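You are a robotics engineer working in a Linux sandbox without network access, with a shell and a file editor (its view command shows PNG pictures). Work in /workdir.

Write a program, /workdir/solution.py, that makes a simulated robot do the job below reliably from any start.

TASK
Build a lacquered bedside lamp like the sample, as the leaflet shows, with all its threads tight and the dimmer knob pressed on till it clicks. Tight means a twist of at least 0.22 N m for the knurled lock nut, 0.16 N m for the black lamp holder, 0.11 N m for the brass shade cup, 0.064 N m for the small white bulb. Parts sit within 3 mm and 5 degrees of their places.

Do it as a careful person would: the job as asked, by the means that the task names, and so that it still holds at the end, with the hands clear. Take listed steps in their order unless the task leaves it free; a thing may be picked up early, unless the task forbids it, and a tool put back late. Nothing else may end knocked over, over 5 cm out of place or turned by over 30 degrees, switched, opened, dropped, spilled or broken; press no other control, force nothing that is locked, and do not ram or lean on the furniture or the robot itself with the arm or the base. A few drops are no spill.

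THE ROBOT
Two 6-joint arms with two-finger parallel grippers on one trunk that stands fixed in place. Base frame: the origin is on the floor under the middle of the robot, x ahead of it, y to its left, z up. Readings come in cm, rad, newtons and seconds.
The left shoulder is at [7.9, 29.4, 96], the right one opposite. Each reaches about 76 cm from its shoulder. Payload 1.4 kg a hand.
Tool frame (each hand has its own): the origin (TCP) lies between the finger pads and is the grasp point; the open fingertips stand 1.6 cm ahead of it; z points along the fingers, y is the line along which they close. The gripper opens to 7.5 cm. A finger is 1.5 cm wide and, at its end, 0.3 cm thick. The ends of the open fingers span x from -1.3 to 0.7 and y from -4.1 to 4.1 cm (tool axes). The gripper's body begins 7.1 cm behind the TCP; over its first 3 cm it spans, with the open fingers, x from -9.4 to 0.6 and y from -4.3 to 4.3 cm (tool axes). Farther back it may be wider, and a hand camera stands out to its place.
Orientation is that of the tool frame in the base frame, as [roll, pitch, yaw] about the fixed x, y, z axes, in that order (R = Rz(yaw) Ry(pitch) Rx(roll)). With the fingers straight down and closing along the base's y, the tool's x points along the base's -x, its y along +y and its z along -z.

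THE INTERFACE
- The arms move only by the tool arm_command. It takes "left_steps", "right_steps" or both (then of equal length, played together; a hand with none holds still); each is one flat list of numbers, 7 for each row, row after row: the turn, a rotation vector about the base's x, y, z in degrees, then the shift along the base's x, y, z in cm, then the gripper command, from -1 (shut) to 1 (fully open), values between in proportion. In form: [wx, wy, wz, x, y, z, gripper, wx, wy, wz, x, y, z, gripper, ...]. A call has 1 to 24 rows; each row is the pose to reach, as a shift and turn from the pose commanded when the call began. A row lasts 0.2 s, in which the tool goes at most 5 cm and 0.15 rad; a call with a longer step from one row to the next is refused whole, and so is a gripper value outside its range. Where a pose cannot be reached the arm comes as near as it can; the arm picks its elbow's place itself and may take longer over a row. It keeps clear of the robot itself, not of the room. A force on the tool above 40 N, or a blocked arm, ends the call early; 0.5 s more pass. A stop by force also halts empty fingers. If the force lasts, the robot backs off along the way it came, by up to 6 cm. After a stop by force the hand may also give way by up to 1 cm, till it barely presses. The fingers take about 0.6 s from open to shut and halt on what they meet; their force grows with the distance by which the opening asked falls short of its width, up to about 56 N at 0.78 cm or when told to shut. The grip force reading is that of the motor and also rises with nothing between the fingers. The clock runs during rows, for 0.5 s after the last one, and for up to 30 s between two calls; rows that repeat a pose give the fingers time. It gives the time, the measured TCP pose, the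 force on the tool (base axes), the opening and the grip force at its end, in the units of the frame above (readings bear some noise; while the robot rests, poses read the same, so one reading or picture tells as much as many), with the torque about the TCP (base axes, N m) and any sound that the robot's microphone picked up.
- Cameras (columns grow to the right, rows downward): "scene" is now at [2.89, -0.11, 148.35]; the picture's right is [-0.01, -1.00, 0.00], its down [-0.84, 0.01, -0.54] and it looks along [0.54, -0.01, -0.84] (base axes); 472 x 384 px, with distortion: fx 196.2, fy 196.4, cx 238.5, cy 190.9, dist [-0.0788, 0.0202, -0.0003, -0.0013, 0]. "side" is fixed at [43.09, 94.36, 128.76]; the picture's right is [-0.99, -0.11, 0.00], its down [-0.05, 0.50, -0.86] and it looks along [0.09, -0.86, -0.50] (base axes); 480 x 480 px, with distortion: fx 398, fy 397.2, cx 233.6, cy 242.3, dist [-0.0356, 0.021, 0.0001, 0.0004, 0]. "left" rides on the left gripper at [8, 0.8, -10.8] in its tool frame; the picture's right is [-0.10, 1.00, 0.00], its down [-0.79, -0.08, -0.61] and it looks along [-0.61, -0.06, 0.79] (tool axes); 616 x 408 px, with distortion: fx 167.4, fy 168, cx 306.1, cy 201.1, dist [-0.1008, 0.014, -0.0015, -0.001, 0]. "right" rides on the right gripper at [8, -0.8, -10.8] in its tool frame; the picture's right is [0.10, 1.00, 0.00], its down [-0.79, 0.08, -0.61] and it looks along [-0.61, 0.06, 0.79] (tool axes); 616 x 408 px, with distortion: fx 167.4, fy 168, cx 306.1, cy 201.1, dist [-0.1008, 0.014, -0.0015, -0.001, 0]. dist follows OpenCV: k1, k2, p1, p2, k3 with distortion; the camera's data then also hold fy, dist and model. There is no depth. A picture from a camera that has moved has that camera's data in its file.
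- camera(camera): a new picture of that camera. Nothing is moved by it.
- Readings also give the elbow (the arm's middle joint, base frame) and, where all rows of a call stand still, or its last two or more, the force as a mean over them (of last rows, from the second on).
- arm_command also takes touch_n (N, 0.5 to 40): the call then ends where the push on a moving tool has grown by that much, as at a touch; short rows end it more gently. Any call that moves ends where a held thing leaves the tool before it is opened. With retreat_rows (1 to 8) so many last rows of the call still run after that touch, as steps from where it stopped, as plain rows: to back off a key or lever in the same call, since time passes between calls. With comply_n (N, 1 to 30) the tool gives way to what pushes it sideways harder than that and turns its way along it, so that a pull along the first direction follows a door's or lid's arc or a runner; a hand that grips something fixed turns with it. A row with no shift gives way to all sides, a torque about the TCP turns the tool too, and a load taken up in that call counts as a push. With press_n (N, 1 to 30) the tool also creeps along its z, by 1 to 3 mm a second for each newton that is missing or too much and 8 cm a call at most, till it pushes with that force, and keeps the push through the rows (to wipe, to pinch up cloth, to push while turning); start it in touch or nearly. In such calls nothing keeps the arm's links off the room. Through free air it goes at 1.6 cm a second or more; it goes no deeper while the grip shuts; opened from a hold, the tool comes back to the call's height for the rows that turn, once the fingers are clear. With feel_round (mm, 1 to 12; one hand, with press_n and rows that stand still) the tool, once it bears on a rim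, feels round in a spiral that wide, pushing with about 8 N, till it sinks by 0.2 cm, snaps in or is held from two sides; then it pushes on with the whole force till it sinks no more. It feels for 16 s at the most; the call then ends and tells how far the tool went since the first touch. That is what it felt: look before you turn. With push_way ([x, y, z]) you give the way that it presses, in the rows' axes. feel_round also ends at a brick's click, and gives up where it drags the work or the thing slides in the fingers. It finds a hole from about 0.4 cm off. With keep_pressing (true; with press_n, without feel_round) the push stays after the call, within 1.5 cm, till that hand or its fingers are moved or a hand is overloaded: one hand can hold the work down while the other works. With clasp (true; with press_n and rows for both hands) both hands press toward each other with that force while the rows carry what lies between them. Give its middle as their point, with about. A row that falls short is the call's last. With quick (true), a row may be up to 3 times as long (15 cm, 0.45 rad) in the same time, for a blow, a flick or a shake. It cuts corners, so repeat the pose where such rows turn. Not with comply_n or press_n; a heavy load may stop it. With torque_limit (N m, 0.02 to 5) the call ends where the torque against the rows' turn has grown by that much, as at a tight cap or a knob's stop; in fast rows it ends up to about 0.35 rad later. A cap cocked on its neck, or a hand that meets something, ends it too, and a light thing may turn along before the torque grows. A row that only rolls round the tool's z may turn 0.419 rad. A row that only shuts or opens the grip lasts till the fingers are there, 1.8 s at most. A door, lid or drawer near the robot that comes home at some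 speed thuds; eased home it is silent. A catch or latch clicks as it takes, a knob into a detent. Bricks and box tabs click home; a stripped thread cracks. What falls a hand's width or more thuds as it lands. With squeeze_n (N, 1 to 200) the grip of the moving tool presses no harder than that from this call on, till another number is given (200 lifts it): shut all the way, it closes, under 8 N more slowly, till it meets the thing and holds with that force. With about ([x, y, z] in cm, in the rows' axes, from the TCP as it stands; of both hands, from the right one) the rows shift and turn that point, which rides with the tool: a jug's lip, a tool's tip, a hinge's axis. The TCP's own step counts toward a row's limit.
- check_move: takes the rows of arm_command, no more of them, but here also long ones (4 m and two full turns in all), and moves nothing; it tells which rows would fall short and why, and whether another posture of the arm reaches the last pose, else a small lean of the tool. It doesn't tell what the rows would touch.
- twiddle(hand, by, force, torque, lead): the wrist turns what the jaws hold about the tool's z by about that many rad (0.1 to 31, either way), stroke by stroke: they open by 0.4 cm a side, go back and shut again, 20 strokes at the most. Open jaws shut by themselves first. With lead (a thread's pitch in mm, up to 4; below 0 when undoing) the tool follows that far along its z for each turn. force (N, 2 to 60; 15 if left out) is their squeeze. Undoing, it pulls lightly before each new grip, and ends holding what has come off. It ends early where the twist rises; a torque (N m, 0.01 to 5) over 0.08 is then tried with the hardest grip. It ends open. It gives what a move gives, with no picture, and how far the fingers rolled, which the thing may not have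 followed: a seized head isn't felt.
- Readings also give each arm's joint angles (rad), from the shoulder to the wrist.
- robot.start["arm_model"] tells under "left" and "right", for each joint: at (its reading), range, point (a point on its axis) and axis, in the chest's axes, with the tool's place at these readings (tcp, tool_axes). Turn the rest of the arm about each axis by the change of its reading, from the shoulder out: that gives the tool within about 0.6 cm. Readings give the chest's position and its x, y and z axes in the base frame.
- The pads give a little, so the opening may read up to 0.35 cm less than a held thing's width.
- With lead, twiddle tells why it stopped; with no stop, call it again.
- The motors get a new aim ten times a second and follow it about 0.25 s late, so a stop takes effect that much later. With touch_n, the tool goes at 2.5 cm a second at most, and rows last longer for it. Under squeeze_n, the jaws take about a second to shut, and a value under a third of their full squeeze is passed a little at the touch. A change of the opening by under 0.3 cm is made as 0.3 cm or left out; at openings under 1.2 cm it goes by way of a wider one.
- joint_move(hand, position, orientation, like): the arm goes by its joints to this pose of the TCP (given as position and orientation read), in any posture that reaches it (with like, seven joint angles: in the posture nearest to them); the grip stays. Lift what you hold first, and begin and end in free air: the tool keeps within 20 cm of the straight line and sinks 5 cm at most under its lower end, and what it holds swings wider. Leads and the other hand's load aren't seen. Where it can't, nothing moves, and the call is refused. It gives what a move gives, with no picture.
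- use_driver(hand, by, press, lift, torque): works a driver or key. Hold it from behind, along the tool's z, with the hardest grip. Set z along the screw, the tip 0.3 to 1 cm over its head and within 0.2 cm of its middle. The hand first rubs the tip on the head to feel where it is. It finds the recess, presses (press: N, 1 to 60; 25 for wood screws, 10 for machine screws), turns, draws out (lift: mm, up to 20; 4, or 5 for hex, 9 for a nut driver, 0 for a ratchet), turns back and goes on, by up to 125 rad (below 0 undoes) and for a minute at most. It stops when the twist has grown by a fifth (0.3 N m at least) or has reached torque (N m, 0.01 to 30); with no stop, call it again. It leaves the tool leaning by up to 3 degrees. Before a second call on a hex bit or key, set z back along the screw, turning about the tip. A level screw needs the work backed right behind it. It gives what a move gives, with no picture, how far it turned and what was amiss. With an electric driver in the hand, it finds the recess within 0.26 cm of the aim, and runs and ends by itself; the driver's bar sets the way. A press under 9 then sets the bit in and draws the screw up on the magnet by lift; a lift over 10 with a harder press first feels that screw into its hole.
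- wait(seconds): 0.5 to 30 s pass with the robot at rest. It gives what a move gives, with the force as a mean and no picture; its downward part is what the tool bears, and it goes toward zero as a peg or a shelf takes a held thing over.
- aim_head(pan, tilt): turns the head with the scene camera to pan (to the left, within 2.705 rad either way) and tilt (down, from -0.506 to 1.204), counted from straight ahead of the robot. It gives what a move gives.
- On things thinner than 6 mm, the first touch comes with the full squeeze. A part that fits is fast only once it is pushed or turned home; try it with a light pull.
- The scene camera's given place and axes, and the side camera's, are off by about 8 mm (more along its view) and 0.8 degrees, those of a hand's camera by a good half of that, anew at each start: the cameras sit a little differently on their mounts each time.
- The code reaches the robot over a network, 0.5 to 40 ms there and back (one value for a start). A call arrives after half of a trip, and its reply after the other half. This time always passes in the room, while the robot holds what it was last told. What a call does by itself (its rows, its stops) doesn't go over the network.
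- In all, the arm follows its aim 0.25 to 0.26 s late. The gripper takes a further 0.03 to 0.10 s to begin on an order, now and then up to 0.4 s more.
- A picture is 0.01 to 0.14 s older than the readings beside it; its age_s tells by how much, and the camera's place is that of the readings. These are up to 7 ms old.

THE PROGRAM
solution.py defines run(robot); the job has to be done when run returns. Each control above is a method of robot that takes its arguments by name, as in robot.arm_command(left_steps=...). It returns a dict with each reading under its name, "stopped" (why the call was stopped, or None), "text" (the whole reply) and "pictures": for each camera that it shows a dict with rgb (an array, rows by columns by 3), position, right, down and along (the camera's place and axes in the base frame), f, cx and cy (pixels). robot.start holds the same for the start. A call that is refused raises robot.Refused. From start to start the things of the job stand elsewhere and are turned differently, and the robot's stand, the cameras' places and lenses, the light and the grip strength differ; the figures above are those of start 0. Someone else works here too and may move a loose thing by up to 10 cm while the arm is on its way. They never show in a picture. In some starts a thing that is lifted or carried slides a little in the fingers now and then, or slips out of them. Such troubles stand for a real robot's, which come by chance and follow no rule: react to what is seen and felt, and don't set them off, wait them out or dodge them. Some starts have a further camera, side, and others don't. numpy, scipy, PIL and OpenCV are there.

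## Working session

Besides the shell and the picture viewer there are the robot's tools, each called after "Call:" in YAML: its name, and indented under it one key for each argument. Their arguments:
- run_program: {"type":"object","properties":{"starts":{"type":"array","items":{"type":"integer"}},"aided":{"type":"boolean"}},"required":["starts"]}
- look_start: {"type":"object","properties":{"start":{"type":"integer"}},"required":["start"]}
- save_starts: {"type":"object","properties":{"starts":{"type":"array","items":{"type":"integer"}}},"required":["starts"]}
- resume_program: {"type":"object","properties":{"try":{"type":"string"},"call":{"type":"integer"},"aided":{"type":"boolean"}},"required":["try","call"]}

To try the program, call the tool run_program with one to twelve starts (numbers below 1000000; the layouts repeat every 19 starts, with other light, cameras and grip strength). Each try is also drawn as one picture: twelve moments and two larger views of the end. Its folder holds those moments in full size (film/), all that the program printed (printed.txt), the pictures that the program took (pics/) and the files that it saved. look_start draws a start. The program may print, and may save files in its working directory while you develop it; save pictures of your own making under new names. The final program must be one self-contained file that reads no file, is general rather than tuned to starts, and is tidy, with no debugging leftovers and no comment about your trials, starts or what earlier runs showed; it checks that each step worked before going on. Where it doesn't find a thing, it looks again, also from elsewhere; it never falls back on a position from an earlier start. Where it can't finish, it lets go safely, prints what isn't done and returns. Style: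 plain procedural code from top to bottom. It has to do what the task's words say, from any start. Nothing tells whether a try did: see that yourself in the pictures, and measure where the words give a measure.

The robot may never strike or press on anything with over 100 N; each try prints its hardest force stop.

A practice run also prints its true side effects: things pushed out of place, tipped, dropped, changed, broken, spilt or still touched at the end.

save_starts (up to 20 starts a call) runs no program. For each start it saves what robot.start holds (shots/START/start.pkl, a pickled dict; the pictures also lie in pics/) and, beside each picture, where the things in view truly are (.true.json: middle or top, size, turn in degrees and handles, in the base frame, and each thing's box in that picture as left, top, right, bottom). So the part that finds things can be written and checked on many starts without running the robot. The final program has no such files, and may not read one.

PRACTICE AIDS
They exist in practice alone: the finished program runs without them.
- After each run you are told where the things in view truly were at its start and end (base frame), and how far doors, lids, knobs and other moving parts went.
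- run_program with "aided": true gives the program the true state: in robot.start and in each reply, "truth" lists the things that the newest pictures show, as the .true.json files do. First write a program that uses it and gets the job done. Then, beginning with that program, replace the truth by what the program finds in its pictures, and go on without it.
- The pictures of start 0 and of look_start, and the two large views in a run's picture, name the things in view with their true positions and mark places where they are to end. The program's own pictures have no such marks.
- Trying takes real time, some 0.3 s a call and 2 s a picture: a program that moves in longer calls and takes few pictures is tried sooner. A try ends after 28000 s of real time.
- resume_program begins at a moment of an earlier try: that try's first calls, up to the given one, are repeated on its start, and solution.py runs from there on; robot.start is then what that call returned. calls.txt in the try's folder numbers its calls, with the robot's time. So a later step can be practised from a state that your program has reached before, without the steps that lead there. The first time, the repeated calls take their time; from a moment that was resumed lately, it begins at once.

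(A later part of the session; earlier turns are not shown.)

```bash
cd /workdir && cat src/40_moves*
```

```text
# ---------------------------------------------------------------- moving the arms

class Trouble(Exception):
    """A step has not gone as it should."""


def send(hand, commands, **options):
    """Plays a list of motor commands."""
    arm = ARM[hand]
    rows, last = [], arm["command"]
    for q in commands:
        before, after = chain(hand, last)[0], chain(hand, q)[0]
        count = int(max(np.linalg.norm(after[:3, 3] - before[:3, 3]) / 4.6,
                        np.linalg.norm(turn_of(after[:3, :3] @ before[:3, :3].T)) / 0.14)) + 1
        rows += list(np.linspace(last, q, count + 1)[1:])
        last = q
    for batch in np.array_split(rows, (len(rows) + 23) // 24):
        origin, steps = chain(hand, arm["command"])[0], []
        for q in batch:
            pose = chain(hand, q)[0]
            steps += [*np.degrees(turn_of(pose[:3, :3] @ origin[:3, :3].T)), *(pose[:3, 3] - origin[:3, 3]), arm["grip"]]
        try:
            reply = STATE["robot"].arm_command(**{hand + "_steps": [float(number) for number in steps]}, **options)
        except STATE["robot"].Refused as refusal:
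            raise Trouble(f"a move was refused: {refusal}") from refusal
        read(reply)
        arm["command"] = batch[-1]
        if reply["stopped"] or "out of reach" in reply["text"]:
            for each in HANDS if reply["stopped"] else [hand]:
                hold_still(each)
            raise Trouble(reply["stopped"] or f"the {hand} arm fell short of its place")


def hold_still(hand):
    """After a call that ended early: sees to it that the commanded pose is the one that the arm is in."""
    arm, reply = ARM[hand], STATE["reply"]
    arm["command"], arm["adrift"] = arm["motor"], True
    with contextlib.suppress(STATE["robot"].Refused):
        read(STATE["robot"].joint_move(hand=hand, position=list(reply[hand + "_position"]),
                                       orientation=list(reply[hand + "_orientation"]), like=list(reply[hand + "_joint angles"])))
        arm["adrift"] = False


def lead(hand, step):
    """By how much the commands have to lead the joints for them to move that way against their friction."""
    forward, backward = ARM[hand]["friction"]
    return np.where(step > 0, forward, -backward)


def follow(hand, path, rest=1, **options):
    """Sets the jaws as they are wanted, then takes the arm along a list of motor angles."""
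    arm = ARM[hand]
    last, commands = arm["motor"], [arm["command"]]
    for q in path:
        moving = np.abs(q - last) > 0.0008
        commands.append(np.where(moving, q + lead(hand, q - last), commands[-1]))
        last = np.where(moving, q, last)
    send(hand, commands + commands[-1:] * rest, **options)


def eased(count):
    return (1 - np.cos(np.arange(1, count + 1) * np.pi / count)) / 2


def row_count(before, after, pace):
    distance, angle = np.linalg.norm(after[:3, 3] - before[:3, 3]), np.linalg.norm(turn_of(after[:3, :3] @ before[:3, :3].T))
    return int(max(distance / 2.8, angle / 0.08) / pace) + 3


def sweep(hand, a, b):
    """A smooth path from one posture to another."""
    count = max(row_count(chain(hand, a)[0], chain(hand, b)[0], 1.0), int(np.abs(b - a).max() / 0.08) + 3)
    return a + eased(count)[:, None] * (b - a)


def trace(hand, poses, **options):
    """Takes the tool through a list of frames."""
    path = [ARM[hand]["motor"]]
    for pose in poses:
        path.append(reach(hand, pose, path[-1], 0.025))
        if path[-1] is None:
            raise Trouble(f"the {hand} arm cannot reach along its way")
    follow(hand, path[1:], **options)


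def glide(hand, goal, pace=0.5):
    """Takes the tool to a frame along a straight line."""
    start = tool_now(hand)
    shift, twist = goal[:3, 3] - start[:3, 3], turn_of(goal[:3, :3] @ start[:3, :3].T)
    trace(hand, [frame(start[:3, 3] + share * shift, turn(share * twist) @ start[:3, :3])
                 for share in eased(row_count(start, goal, pace))])


def back_off(hand):
    glide(hand, tool_now(hand) @ frame([0, 0, -6]))


def relax(hand):
    """Commands the posture that the arm is in, so that friction holds it and it does not creep."""
    send(hand, [ARM[hand]["motor"]])


def settle(hand, point, goal, across, upright, tries=14):
    """Brings a point that rides with the tool near enough to the goal, with as few joints as will do.

    Joints jump when they break loose, so for a small step a joint backs off and comes again. Friction holds the others."""
    arm, scale = ARM[hand], 1 / np.array([across, across, upright])
    for _ in range(tries):
        place = apply(tool_now(hand), point)
        error = (goal - place) * scale
        log("    settle", goal - place, (arm["command"] - arm["motor"]) * 1000, level=2)  #D
        if max(np.hypot(*error[:2]), abs(error[2])) < 1:
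            return True
        _, axes, points = chain(hand, arm["motor"])
        levers = np.cross(axes, place - points) * scale
        for joints in ([3], [4], [3, 4], [1], [1, 3], [1, 4], [1, 3, 4]):
            step = np.zeros(6)
            step[joints] = np.linalg.lstsq(levers[joints].T, error, rcond=None)[0]
            if np.linalg.norm(error - step @ levers) < 0.7:
                break
        moving, small = step != 0, (step != 0) & (np.abs(step) < 0.5 * FRICTION)
        way, target = np.where(small, 1, np.sign(step)), arm["motor"] + step
        command = target + moving * lead(hand, way)
        back = np.where(small, target + 1.9 * lead(hand, -way), arm["motor"])
        send(hand, [back, back] * int(small.any()) + [(back + 3 * command) / 4, command, command])
        lag = np.clip(way * (command - arm["motor"]), 0.5 * FRICTION, 1.8 * FRICTION)
        for k in joints:
            arm["friction"][int(way[k] < 0), k] += 0.3 * (lag[k] - arm["friction"][int(way[k] < 0), k])
    return False


def sink(hand, depth):
    """Lowers the tool by the shoulder alone, which bears only lightly on whatever is in the way."""
    arm = ARM[hand]
    tool, axes, points = chain(hand, arm["motor"])
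    step = -depth / np.cross(axes[1], tool[:3, 3] - points[1])[2] * np.eye(6)[1]
    command = arm["motor"] + lead(hand, step) * np.eye(6)[1]
    send(hand, [command + share * step for share in (0, 0.4, 0.8, 1, 1)])


def wiggle(hand, size):
    """Circles the wrist's commands, so that a thing that bears lightly on a rim slides about on it."""
    arm = ARM[hand]
    middle = arm["command"] + [0, 0, 0, 0.012, 0, 0]
    circle = [middle + size * min(1, 0.4 + angle / 8) * np.array([0, 0, 0, 0.045 * np.sin(angle), 0.033 * np.cos(angle), 0])
              for angle in np.arange(0, 13, np.pi / 3)]
    send(hand, circle + [arm["command"]])


def grip_for(width):
    return float(np.clip(width / 3.75 - 1, -1, 1))


def set_jaws(hand, width, **options):
    """Opens or shuts the fingers to a width."""
    arm = ARM[hand]
    if np.abs(arm["command"] - arm["motor"]).max() > 0.005:
        relax(hand)
    arm["grip"] = grip_for(width)
    send(hand, [arm["command"]] * 2, **options)


# ---------------------------------------------------------------- keeping clear

def spread(corners, count):
    """Points along all lines between the corners."""
    a, b = np.triu_indices(len(corners), 1)
    return np.vstack([corners, *np.linspace(corners[a], corners[b], count + 2)[1:-1]])


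def hand_points(hand, width):
    """Points all over a hand and what it holds, in the tool frame."""
    pieces = [spread(piece, 4) for piece in fingers(width)] + [spread(piece, 2) for piece in BODY]
    for thing in placed_things():
        if thing["on"] == hand:
            pieces += [apply(pose_of(thing), cloud[::4]) for cloud in clouds(thing["kind"])]
    return np.vstack(pieces)


def arm_cylinders(hand, q):
    """Upright cylinders that hold an arm in this posture."""
    tool, _, joints = chain(hand, q + value(hand + " offset"), stand_of(hand))
    places = np.vstack([apply(tool, [[0, 0, 0], [-2, 0, -4], [-4.5, 0, -8], [8.9, 0, -12]]), joints[4:], np.linspace(joints[1], joints[3], 8),
                        np.linspace(joints[2], joints[3], 5)])
    radii = np.r_[4, 5, 5.5, 2.5, np.full(len(places) - 4, 5.0)]
    return np.c_[places[:, :2], radii, places[:, 2] + radii, places[:, 2] - radii]


def other(hand):
    return HANDS[hand == "left"]


def clearance(hand, q, points, cylinders, floor=TABLE):
    """How far an arm in this posture keeps from the cylinders and the table."""
    tool, _, joints = chain(hand, q + value(hand + " offset"), stand_of(hand))
    spine = np.vstack([np.linspace(joints[k], joints[k + 1], count) for k, count in ((2, 8), (3, 3), (4, 3))])
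    places = np.vstack([apply(tool, points), spine])
    thickness = np.r_[np.zeros(len(points)), np.full(len(spine), 4.5)]
    beside = np.hypot(places[:, :1] - cylinders[:, 0], places[:, 1:2] - cylinders[:, 1]) - cylinders[:, 2]
    beyond = np.maximum(places[:, 2:] - cylinders[:, 3], cylinders[:, 4] - places[:, 2:])
    gaps = np.minimum(np.maximum(beside, beyond).min(1, initial=99), places[:, 2] - floor)
    offsets = places[:len(points)] - joints[0]
    return min((gaps - thickness).min(), np.maximum(np.hypot(*offsets.T[:2]) - 15, offsets[:, 2] - 3).min())


def find_way(hand, goal, room):
    """Postures from the present one to the goal with a clear way between them, or None."""
    arm, cylinders = ARM[hand], np.vstack([obstacles(), arm_cylinders(other(hand), ARM[other(hand)]["motor"])])
    start, points = arm["motor"], hand_points(hand, max(arm["width"], 3.75 * (arm["grip"] + 1)))
    ends = [(chain(hand, q)[0][:3, 3], clearance(hand, q, points, cylinders) - 0.3) for q in (start, goal)]

    def is_clear(a, b):
        for q in np.linspace(a, b, int(np.abs(b - a).max() / 0.035) + 3)[1:-1]:
            place = chain(hand, q)[0][:3, 3]
            if clearance(hand, q, points, cylinders) < min(room, *(gap + 0.2 * np.linalg.norm(place - end) for end, gap in ends)):
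                return False
        return True

    if is_clear(start, goal):
        return [start, goal]
    chance, (low, high) = STATE["chance"], arm["range"].T
    scatter = chance.uniform(0.1, 0.7, (600, 1)) * chance.normal(size=(600, 6)) * [0.5, 1, 1, 0.7, 0.3, 0.1]
    vias = np.clip(start + chance.uniform(size=(600, 1)) * (goal - start) + scatter, low + [0.1, 0.1, 0.5, 0.1, 0.5, 0.1], high - 0.1)
    for via in sorted(vias, key=lambda q: np.linalg.norm(q - start) + np.linalg.norm(q - goal)):
        if chain(hand, via)[0][0, 3] > 20 and clearance(hand, via, points, cylinders) > room and is_clear(via, goal) and is_clear(start, via):
            log("    via", chain(hand, via)[0][:3, 3], level=2)  #D
            return [start, via, goal]
    return None


def arms_gap(hand, goal):
    return clearance(hand, goal, hand_points(hand, 7.5), arm_cylinders(other(hand), ARM[other(hand)]["motor"]), 0)


def travel(hand, goal, room=3.0):
    """Takes an arm to a posture along a clear way; for the working arm the other one makes room."""
    if goal is None:
        raise Trouble(f"the {hand} arm cannot reach its place")
    way = find_way(hand, goal, room) if arms_gap(hand, goal) > 1 else None
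    if way is None and hand == STATE["busy"]:
        park(other(hand))
    way = way or find_way(hand, goal, room) or find_way(hand, goal, 1.0)
    if way is None:
        raise Trouble(f"the {hand} arm finds no clear way")
    follow(hand, [q for a, b in zip(way, way[1:]) for q in sweep(hand, a, b)])
    if ARM[hand].get("adrift"):
        hold_still(hand)


def shoulder_bearing(hand, point):
    """The heading from an arm's shoulder to a point, in degrees."""
    return heading_of(point - apply(ARM[hand]["chest"], ARM[hand]["point"][0]))


def hand_heading(hand):
    return wrapped(heading_of(tool_now(hand)[:3, 1]) - 90)


def side_of(hand):
    return 1 if hand == "left" else -1


def within_reach(hand, goal):
    return np.linalg.norm(apply(goal, [-4, 0, -13]) - apply(ARM[hand]["chest"], ARM[hand]["point"][1])) < 62


def posture_for(hand, goal):
    """Motor angles for a tool frame with the elbow up, or None."""
    return reach(hand, goal, np.array([-np.radians(shoulder_bearing(hand, goal[:3, 3])), 0.9, 1.3, 0.5, 1.57, 0]))


def side_pose(hand, x, y, z, tilt, heading):
    """A tool frame as given for the left hand, mirrored for the right one."""
    return hand_pose([x, y * side_of(hand), z], tilt, heading * side_of(hand))


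def parking_posture(hand):
    return posture_for(hand, side_pose(hand, 22, 42, 99, 10, -15))


def is_parked(hand):
    return np.abs(parking_posture(hand) - ARM[hand]["motor"]).max() < 0.15


def park(hand):
    if not is_parked(hand):
        travel(hand, parking_posture(hand))
```

```bash
cd /workdir && cat src/50_pick*
```

```text
# ---------------------------------------------------------------- looking

# Places of the left hand from which the table is looked over: x, y, z, tilt and heading.
VIEWS = [(36, 40, 97, 5, 5), (46, 36, 97, 20, -15), (46, 20, 98, 40, 15), (42, 9, 97, 20, -10), (33, 14, 97, 0, -45),
         (46, 28, 99, 45, -40), (22, 42, 99, 10, -15)]
# By how much a thing may have moved unseen: on the table, between the fingers, and as it was let go on the lamp.
SHIFT, SLIDE, TOPPLE = [1.0, 1.0, 0, 0, 0, 0], [0.4, 0, 0.4, 0, 0.15, 0], [0.3, 0.3, 0.3, 0.1, 0.1, 0]


def whim(size):
    """Nothing at the first try; later something by chance, so that a step is not tried twice in just the same way."""
    return np.multiply(size, STATE["chance"].uniform(-1, 1, np.shape(size))) * (STATE["retries"] > 0)


def photograph(camera):
    return develop(STATE["robot"].camera(camera=camera)["pictures"][camera], camera)


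def look(cameras, suspects=(), reaches=(4, 2.5, 1.5)):
    """Takes pictures and fits the belief to them. The suspects are things that may have moved, each with by how much."""
    forget_wobbles()
    pictures = [photograph(camera) for camera in cameras]
    before = dict(BELIEF)
    adjust(pictures, reaches)
    for thing, sigma in suspects:
        pose = follow_up(pictures, thing, sigma)
        if pose is not None:
            BELIEF.update(before)
            put(thing, pose, 0.3 * np.array(sigma), thing["on"])
            before = dict(BELIEF)
            adjust(pictures, reaches)
    keep_pictures(pictures)  #D
    return pictures


def is_clear(hand, goal, room):
    return goal is not None and clearance(hand, goal, hand_points(hand, 7.5), obstacles()) > room


def survey():
    """Looks over the whole table with all cameras."""
    for hand in HANDS:
        park(hand)
    forget_wobbles()
    pictures = [photograph("scene")]
    for hand in HANDS:
        STATE["busy"], ARM[hand]["grip"] = hand, 1.0
        for view in VIEWS:
            goal = posture_for(hand, side_pose(hand, *(view + whim([3, 3, 0, 5, 10]))))
            if is_clear(hand, goal, 2.5):
                travel(hand, goal)
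                pictures.append(photograph(hand))
        park(hand)
    (second_sight if STATE["calibrated"] else first_sight)(pictures)
    keep_pictures(pictures[:1], pictures)  #D


def watch(hand, point):
    """Brings a hand to where its camera sees both a point on the lamp and the lamp's base, from its own side."""
    point = np.r_[point[:2], np.clip(point[2], TABLE + 8, TABLE + 23)]
    for back, swing in ((10, 15), (12, 15), (14, 0), (18, 0)):
        heading = shoulder_bearing(hand, point) - swing * side_of(hand)
        goal = posture_for(hand, hand_pose(point - back * level_way(heading) + 1.5 * UP, 40, heading))
        if is_clear(hand, goal, 1.0) and arms_gap(hand, goal) > 1.5:
            log("    watch", back, swing, arms_gap(hand, goal), level=2)  #D
            break
    if goal is None or np.abs(goal - ARM[hand]["motor"]).max() > 0.08:
        ARM[hand]["grip"] = 1.0
        travel(hand, goal)
        relax(hand)


# ---------------------------------------------------------------- choosing a grip

# For each kind: the width between the fingers, and the height over its foot of its waist, where the fingers take it.
GRIPS = {"cone": (5.6, 0.35), "disc": (4.7, 0.42), "red bead": (4.0, 0.9), "green bead": (4.0, 0.9), "blue bead": (4.0, 0.9),
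         "spacer": (2.5, 0.4), "vase": (5.3, 1.2), "neck": (3.6, 0.4), "nut": (2.9, 0.43), "holder": (3.0, 0.8),
         "cup": (5.6, 0.8), "bulb": (2.65, 3.3), "shade": (4.9, 3.9), "crown": (5.5, 1.0), "knob": (1.9, 0.95)}
# The least and the best tilt of the tool for putting a thing on.
LEANS = {**dict.fromkeys(GRIPS, (20, 42)), "bulb": (47, 75), "shade": (24, 52), "crown": (24, 48), "knob": (45, 50)}


def waist_of(thing):
    return apply(room_pose(thing)[0], GRIPS[thing["kind"]][1] * UP)


def grip_pose(thing, tilt, heading):
    """The tool frame in which the fingertips reach a little past a thing's waist, but the hand keeps above what it rests on."""
    waist, lowest = waist_of(thing), points_of(thing, room_pose(thing)[0])[:, 2].min()
    floor = TABLE if lowest < TABLE + 0.4 else lowest + 0.15 * (thing["on"] == "table")
    corner, middle = (0.7 if tilt > 0 else -0.5), 0.1 + 0.6 * np.tanh(tilt / 20)
    height = max(waist[2] - 0.6, floor + 0.13) + (corner - middle) * np.sin(np.radians(tilt))
    ahead = np.interp(tilt, [-30, 0, 45, 65], [-0.1, 0, 0.1, 0.45]) * level_way(heading)
    tool = hand_pose([*(waist + ahead)[:2], height], tilt, heading) @ frame([-middle, 0, -1.6])
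    return raised(tool, max(0, 0.45 - body_height(tool)))


def body_height(tool):
    return apply(tool, np.vstack(BODY))[:, 2].min() - TABLE


def drawn_up(tool, height):
    """A frame that is higher, and a little drawn back to spare the arm's reach."""
    return frame(height * (UP - 0.25 * tool[:3, 2] * [1, 1, 0])) @ tool


def hover_pose(thing, tool):
    return drawn_up(tool, points_of(thing, room_pose(thing)[0])[:, 2].max() - waist_of(thing)[2] + 3)


def held_frame(thing, tool):
    """A thing's frame in the tool's, once the jaws have shut on it and brought it square between them."""
    held, waist = np.linalg.inv(tool) @ room_pose(thing)[0], GRIPS[thing["kind"]][1] * UP
    middle, axis = apply(held, waist) * [1, 0, 1], held[:3, 2] * [1, 0, 1]
    axis /= np.linalg.norm(axis)
    held = frame(middle, np.c_[np.cross([0, 1, 0], axis), [0, 1, 0], axis]) @ frame(-waist)
    return upside_down(thing["kind"], held) if thing["kind"] in EITHER_WAY_UP and axis.sum() > 0 else held


def lean_of(held):
    """The tilt of the tool at which a thing, held in that frame of the tool's, is upright."""
    return np.degrees(np.arctan2(-held[0, 2], -held[2, 2]))


def upright_pose(held, foot, heading):
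    """The tool frame that holds a thing upright with its foot there."""
    rotation = hand_pose([0, 0, 0], lean_of(held), heading)[:3, :3]
    rotation = turn(np.cross(rotation @ held[:3, 2], UP)) @ rotation
    return frame(foot - rotation @ held[:3, 3], rotation)


def lamp_top():
    """The height of all that is built so far."""
    return max([ROD_TOP] + [pose_of(thing)[2, 3] + height_of(thing["kind"]) for thing in THINGS if thing["on"] == "base"])


def approach_pose(hand, thing, held):
    """The tool frame in which a held thing is upright a little over where it goes on."""
    if thing["kind"] == "knob":
        return upright_pose(held, pin_top() + 1.5 * UP, heading_of(on_lamp(0) - pin_top()) - 15 * side_of(hand))
    return upright_pose(held, on_lamp(lamp_top() + 2), shoulder_bearing(hand, on_lamp(0)))


def pin_top():
    return apply(room_pose(first("pin"))[0], height_of("pin") * UP)


def grip_options(thing):
    """The ways in which a hand may take a thing: a first cost, the lean that it gives, and hand, tilt, heading and opening."""
    kind, waist, axis, options = thing["kind"], waist_of(thing), room_pose(thing)[0][:3, 2], []
    for hand in HANDS:
        bearing = shoulder_bearing(hand, waist)
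        bias = 0.3 * (hand != STATE["busy"]) + max(0, -bearing * side_of(hand) - 50) / 10 + whim(0.5)
        swings = np.arange(-96, 97, 12) if abs(axis[2]) > 0.9 else np.arange(-180, 180, 12)
        for heading in [*(bearing + swings), heading_of(axis), heading_of(-axis)]:
            skew, pitch = abs(axis @ level_way(heading + 90)), np.degrees(np.arctan2(axis @ level_way(heading), axis[2]))
            cost = bias + abs(wrapped(heading - bearing)) / 40 + 4 * skew + 8 * skew ** 2 + whim(0.4)
            width = GRIPS[kind][0] + 4 * skew ** 2
            for tilt in [*range(-42, 42, 4), *range(42, 61, 2)] if skew < 0.2 or kind == "bulb" else ():
                lean = (tilt + pitch + 45) % 180 - 45 if kind in EITHER_WAY_UP else wrapped(tilt + pitch)
                options += [(cost + extra, lean, (hand, tilt, heading, min(width + slack, 7.5))) for extra, slack in ((0, 1.8), (0.8, 1.0))]
    return options


def strain(q):
    """What it costs that an arm is nearly stretched out in this posture; endless if there is none."""
    return np.inf if q is None else 5 * max(0, 0.8 - q[2])


def grip_cost(thing, cylinders, hand, tilt, heading, opening):
    """What it costs that an arm is stretched or close to other things in this grip; endless where it cannot be."""
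    tool = grip_pose(thing, tilt, heading)
    deep_enough = apply(tool, FINGER)[:, 2].min() < waist_of(thing)[2] - 0.1
    low = posture_for(hand, tool) if deep_enough and within_reach(hand, tool) else None
    if low is None:
        return np.inf
    gap = min(body_height(tool), clearance(hand, low, hand_points(hand, opening), cylinders, 0))
    if gap < -0.1 - 0.05 * STATE["retries"]:
        return np.inf
    return 4 * max(0, 1.2 - gap) + 30 * max(0, 0.3 - gap) + strain(reach(hand, hover_pose(thing, tool), low))


def cheapest(options, further_cost, limit):
    """The option that costs least, though under the limit, once its further cost is added; or None."""
    best = None
    for cost, option in sorted(options, key=lambda each: each[0]):
        if cost >= limit:
            break
        cost += further_cost(*option)
        if cost < limit:
            limit, best = cost, option
    STATE["cost"] = limit  #D
    return best


def plan_grip(thing):
    """The grip with which a thing can best be put on straight away, or None."""
    (least, best), cylinders = LEANS[thing["kind"]], obstacles([thing["name"]])

    def further_cost(hand, tilt, heading, opening):
        cost = grip_cost(thing, cylinders, hand, tilt, heading, opening)
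        if cost < np.inf:
            tool = approach_pose(hand, thing, held_frame(thing, grip_pose(thing, tilt, heading)))
            turned = turn_about(on_lamp(0), -np.radians(FLAT) * UP) @ tool if thing["kind"] in THREADS else tool
            cost += max(strain(posture_for(hand, tool)), strain(posture_for(hand, turned)))
        return cost

    return cheapest([(cost + abs(lean - best) / 10, grip) for cost, lean, grip in grip_options(thing) if least < lean < 96],
                    further_cost, 5)


def free_spots(thing, hand):
    """Places on the table with room around them and handy for that hand, the best first."""
    cylinders, shoulder = obstacles([thing["name"]]), apply(ARM[hand]["chest"], ARM[hand]["point"][0])
    spots = np.array([[x, y, TABLE] for x in range(36, 55, 3) for y in range(-42, 43, 3)])
    gaps = np.array([room_around(spot, cylinders) for spot in spots])
    costs = np.abs(np.linalg.norm((spots - shoulder)[:, :2], axis=1) - 39) / 4 - np.minimum(gaps, 9) + whim(np.ones(len(spots)))
    return [spots[k] for k in np.argsort(costs) if gaps[k] > radius_of(thing["kind"]) + 2][:8]


def setting_pose(thing, held, spot, tilt, heading):
    """The tool frame in which a held thing is over a spot and it or the hand all but touches the table."""
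    tool = hand_pose(spot, tilt, heading)
    lowest = min(points_of(thing, tool @ held)[:, 2].min(), apply(tool, FINGER)[:, 2].min())
    shift = (spot - apply(tool @ held, GRIPS[thing["kind"]][1] * UP)) * [1, 1, 0]
    return frame(shift + max(TABLE + 0.1 - lowest, 0.7 - body_height(tool)) * UP) @ tool


def resting_tilt(thing, lean):
    """The tilt of the tool at which a thing held with this lean would rest on the table: upright, or on its side for the bulb."""
    return lean - 90 * np.sign(lean) * (thing["kind"] == "bulb")


def plan_setting(thing, hand, held):
    """The tool frame in which a hand can best set a held thing down, so that it is handy next time; or None."""
    lean, cylinders, options = lean_of(held), obstacles([thing["name"]]), []
    level, points, spots = resting_tilt(thing, lean), hand_points(hand, GRIPS[thing["kind"]][0] + 1.4), free_spots(thing, hand)
    for tilt in {np.clip(level, -64, 80), *range(-64, 81, 8)}:
        drop = points_of(thing, setting_pose(thing, held, TABLE * UP, tilt, 0) @ held)[:, 2].min() - TABLE
        for rank, spot in enumerate(spots):
            for swing in range(-120, 121, 30):
                awkward = abs(wrapped(swing + 180 * (lean < 0))) / 30 if thing["kind"] == "bulb" else abs(swing) / 60
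                options.append((abs(level - tilt) / 8 + drop + awkward + rank / 8, (spot, tilt, shoulder_bearing(hand, spot) + swing)))

    def further_cost(*setting):
        tool = setting_pose(thing, held, *setting)
        low = posture_for(hand, tool) if within_reach(hand, tool) else None
        return strain(reach(hand, drawn_up(tool, 4), low)) if low is not None and clearance(hand, low, points, cylinders, 0) > 1 else np.inf

    setting = cheapest(options, further_cost, 20)
    log("  setting", thing["name"], hand, "lean", lean, setting, STATE["cost"])  #D
    return setting and setting_pose(thing, held, *setting)


def plan_shift(thing, leave_out=()):
    """The grip with which a thing can best be taken and set down elsewhere, or None."""
    cylinders, options = obstacles([thing["name"], *leave_out]), []
    for cost, lean, grip in grip_options(thing):
        level = resting_tilt(thing, lean)
        handy = abs(level) / 20 + 2 * (lean < 0) if thing["kind"] == "bulb" else abs(level - np.clip(level, -40, 52)) / 4
        options.append((cost + handy + abs(grip[1] - 20) / 100, grip))
    return cheapest(options, lambda *grip: grip_cost(thing, cylinders, *grip), 40)


# ---------------------------------------------------------------- picking up and setting down

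def come_down(hand, goal):
    """Brings the tool from just above onto a point, along the shoulder's arc."""
    tool, axes, points = chain(hand, ARM[hand]["motor"])
    arc = np.cross(axes[1], tool[:3, 3] - points[1])
    settle(hand, np.zeros(3), goal + 0.7 * arc / arc[2], 0.2, 0.3)
    settle(hand, np.zeros(3), goal, 0.17, 0.15)


def check_place(hand, thing):
    """Looks at a thing from close by, to see that it is still there and just where."""
    if (thing["kind"], thing["on"]) == ("bulb", "table"):
        near = waist_of(thing)
        lose(thing)
        pose = find_bulb(look([hand], reaches=(7, 4, 2.5, 1.5)), near)
        log("  bulb", STATE["bulb score"], near, pose is not None and (apply(pose, 3.6 * UP), heading_of(pose[:3, 2])))  #D
        if pose is None:
            raise Trouble("the bulb is not where it was")
        put(thing, pose, [0] * 6)
        return
    loosen(thing["name"], [0.1, 0.1, 0, 0, 0, 0])
    picture, = look([hand], [(thing, SHIFT)], (7, 4, 2.5, 1.5))
    pose = room_pose(thing)[0]
    fit = fit_outline([picture], thing["kind"], pose, np.zeros((6, 6)), (1.5,))[0]
    hidden = covered(outlines(picture, thing["kind"], pose)[0][1], [line for _, line in picture["known"]], 2.0).mean()
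    log("  hover", picture["match"].get(thing["name"]), fit, hidden, value(thing["name"])[:2], shows_colour([picture], thing["kind"], pose))  #D
    if hidden < 0.6 and fit < 0.15:
        lose(thing)
        raise Trouble(f"the {thing['kind']} is not where it was")


def grips(hand, thing):
    """Whether the shut fingers have the thing between them. The lying bulb may also be taken by its ends."""
    spare = 3.5 if thing["kind"] == "bulb" and thing["on"] != "base" else 0.5
    return -0.4 < ARM[hand]["width"] - GRIPS[thing["kind"]][0] < spare


def take_hold(hand, thing, squeeze):
    set_jaws(hand, 0, squeeze_n=squeeze)
    if not grips(hand, thing):
        log("  width", ARM[hand]["width"], level=0)  #D
        lose(thing)
        raise Trouble(f"the fingers did not shut on the {thing['kind']}")


def lift(hand, thing):
    """Lifts the held thing straight up, off the table or clear of the lamp."""
    pose, tool = room_pose(thing)[0], tool_now(hand)
    glide(hand, raised(tool, max(on_lamp(lamp_top() + 1.5)[2] - pose[2, 3], 0.5)) if off_axis(pose) < 2 else drawn_up(tool, 4))


def pick(thing, hand, tilt, heading, opening):
    """Takes a thing and lifts it. Tells whether it did; not if the thing is found to lie otherwise than thought."""
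    pose = room_pose(thing)[0]
    STATE["busy"], ARM[hand]["grip"] = hand, grip_for(opening)
    log("  pick", thing["name"], hand, tilt, heading - shoulder_bearing(hand, pose[:3, 3]), opening, STATE["cost"], pose[:3, 3], pose[:3, 2])  #D
    travel(hand, posture_for(hand, hover_pose(thing, grip_pose(thing, tilt, heading))))
    check_place(hand, thing)
    change = np.linalg.inv(pose) @ room_pose(thing)[0]
    if change[2, 2] < 0.93 or np.linalg.norm(apply(change, GRIPS[thing["kind"]][1] * UP) - GRIPS[thing["kind"]][1] * UP) > 2:
        return False
    glide(hand, drawn_up(grip_pose(thing, tilt, heading), 0.7))
    picture, = look([hand], [(thing, SHIFT)] * (thing["kind"] != "bulb"))
    log("  low", picture["match"].get(thing["name"]), value(thing["name"])[:2])  #D
    come_down(hand, grip_pose(thing, tilt, heading)[:3, 3])
    take_hold(hand, thing, 25 if thing["kind"] in ("bulb", "shade") else 40)
    sigma = [0.1, 0.05, 0.1, 0.005, 0.01, 0.005] if abs(pose[2, 2]) > 0.99 else [0.2, 0.15, 0.2, 0.04, 0.03, 0.04]
    put(thing, held_frame(thing, tool_now(hand)), sigma, hand)
    log("  gripped", ARM[hand]["width"], STATE["reply"][hand + "_gripper_force"], pose_of(thing)[:3, 3], pose_of(thing)[:3, 2])  #D
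    lift(hand, thing)
    picture, = look([hand])
    log("  lifted", picture["match"].get(thing["name"]), ARM[hand]["width"], value(thing["name"]))  #D
    return True


def set_down(hand, thing):
    """Sets a held thing down on a free spot of the table. One that is let go aslant has to be looked for again."""
    tool = plan_setting(thing, hand, pose_of(thing))
    if tool is None:
        raise Trouble(f"there is no place to set the {thing['kind']} down")
    travel(hand, posture_for(hand, drawn_up(tool, 4)))
    glide(hand, raised(tool, 0.7))
    come_down(hand, tool[:3, 3])
    pose, waist = room_pose(thing)[0], waist_of(thing)
    set_jaws(hand, ARM[hand]["width"] + 1.4)
    if thing["kind"] == "bulb":
        put(thing, lying_bulb(waist, np.radians(heading_of(-pose[:3, 2]))), [0] * 6)
    elif pose[2, 2] > 0.95 and pose[2, 3] < TABLE + 1.5:
        put(thing, frame([*pose[:2, 3], TABLE]), [0.2, 0.2, 0, 0, 0, 0])
    else:
        lose(thing)
    glide(hand, drawn_up(tool_now(hand), 4))


def in_the_way(thing):
    """The neighbour that keeps the hands from a thing, and the grip with which it can be shifted."""
    loose = [each for each in placed_things() if each["level"] and each["on"] == "table" and each is not thing]
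    for neighbour in sorted(loose, key=lambda each: np.linalg.norm(waist_of(each) - waist_of(thing)))[:4]:
        grip = plan_shift(thing, [neighbour["name"]]) and plan_shift(neighbour)
        if grip:
            return neighbour, grip
    raise Trouble(f"no hand can take the {thing['kind']}")


def fetch(thing):
    """Gets a thing into a hand that can put it on, by way of a handier place on the table if need be. Gives that hand."""
    for _ in range(7):
        if thing["anchor"] is None:
            raise Trouble(f"the {thing['kind']} is not to be seen")
        grip = plan_grip(thing)
        if grip:
            if pick(thing, *grip):
                return grip[0]
            continue
        grip = plan_shift(thing)
        shifted, grip = (thing, grip) if grip else in_the_way(thing)
        if pick(shifted, *grip):
            set_down(grip[0], shifted)
            if shifted["anchor"] is None:
                survey()
    raise Trouble(f"no hand gets a good hold of the {thing['kind']}")
```

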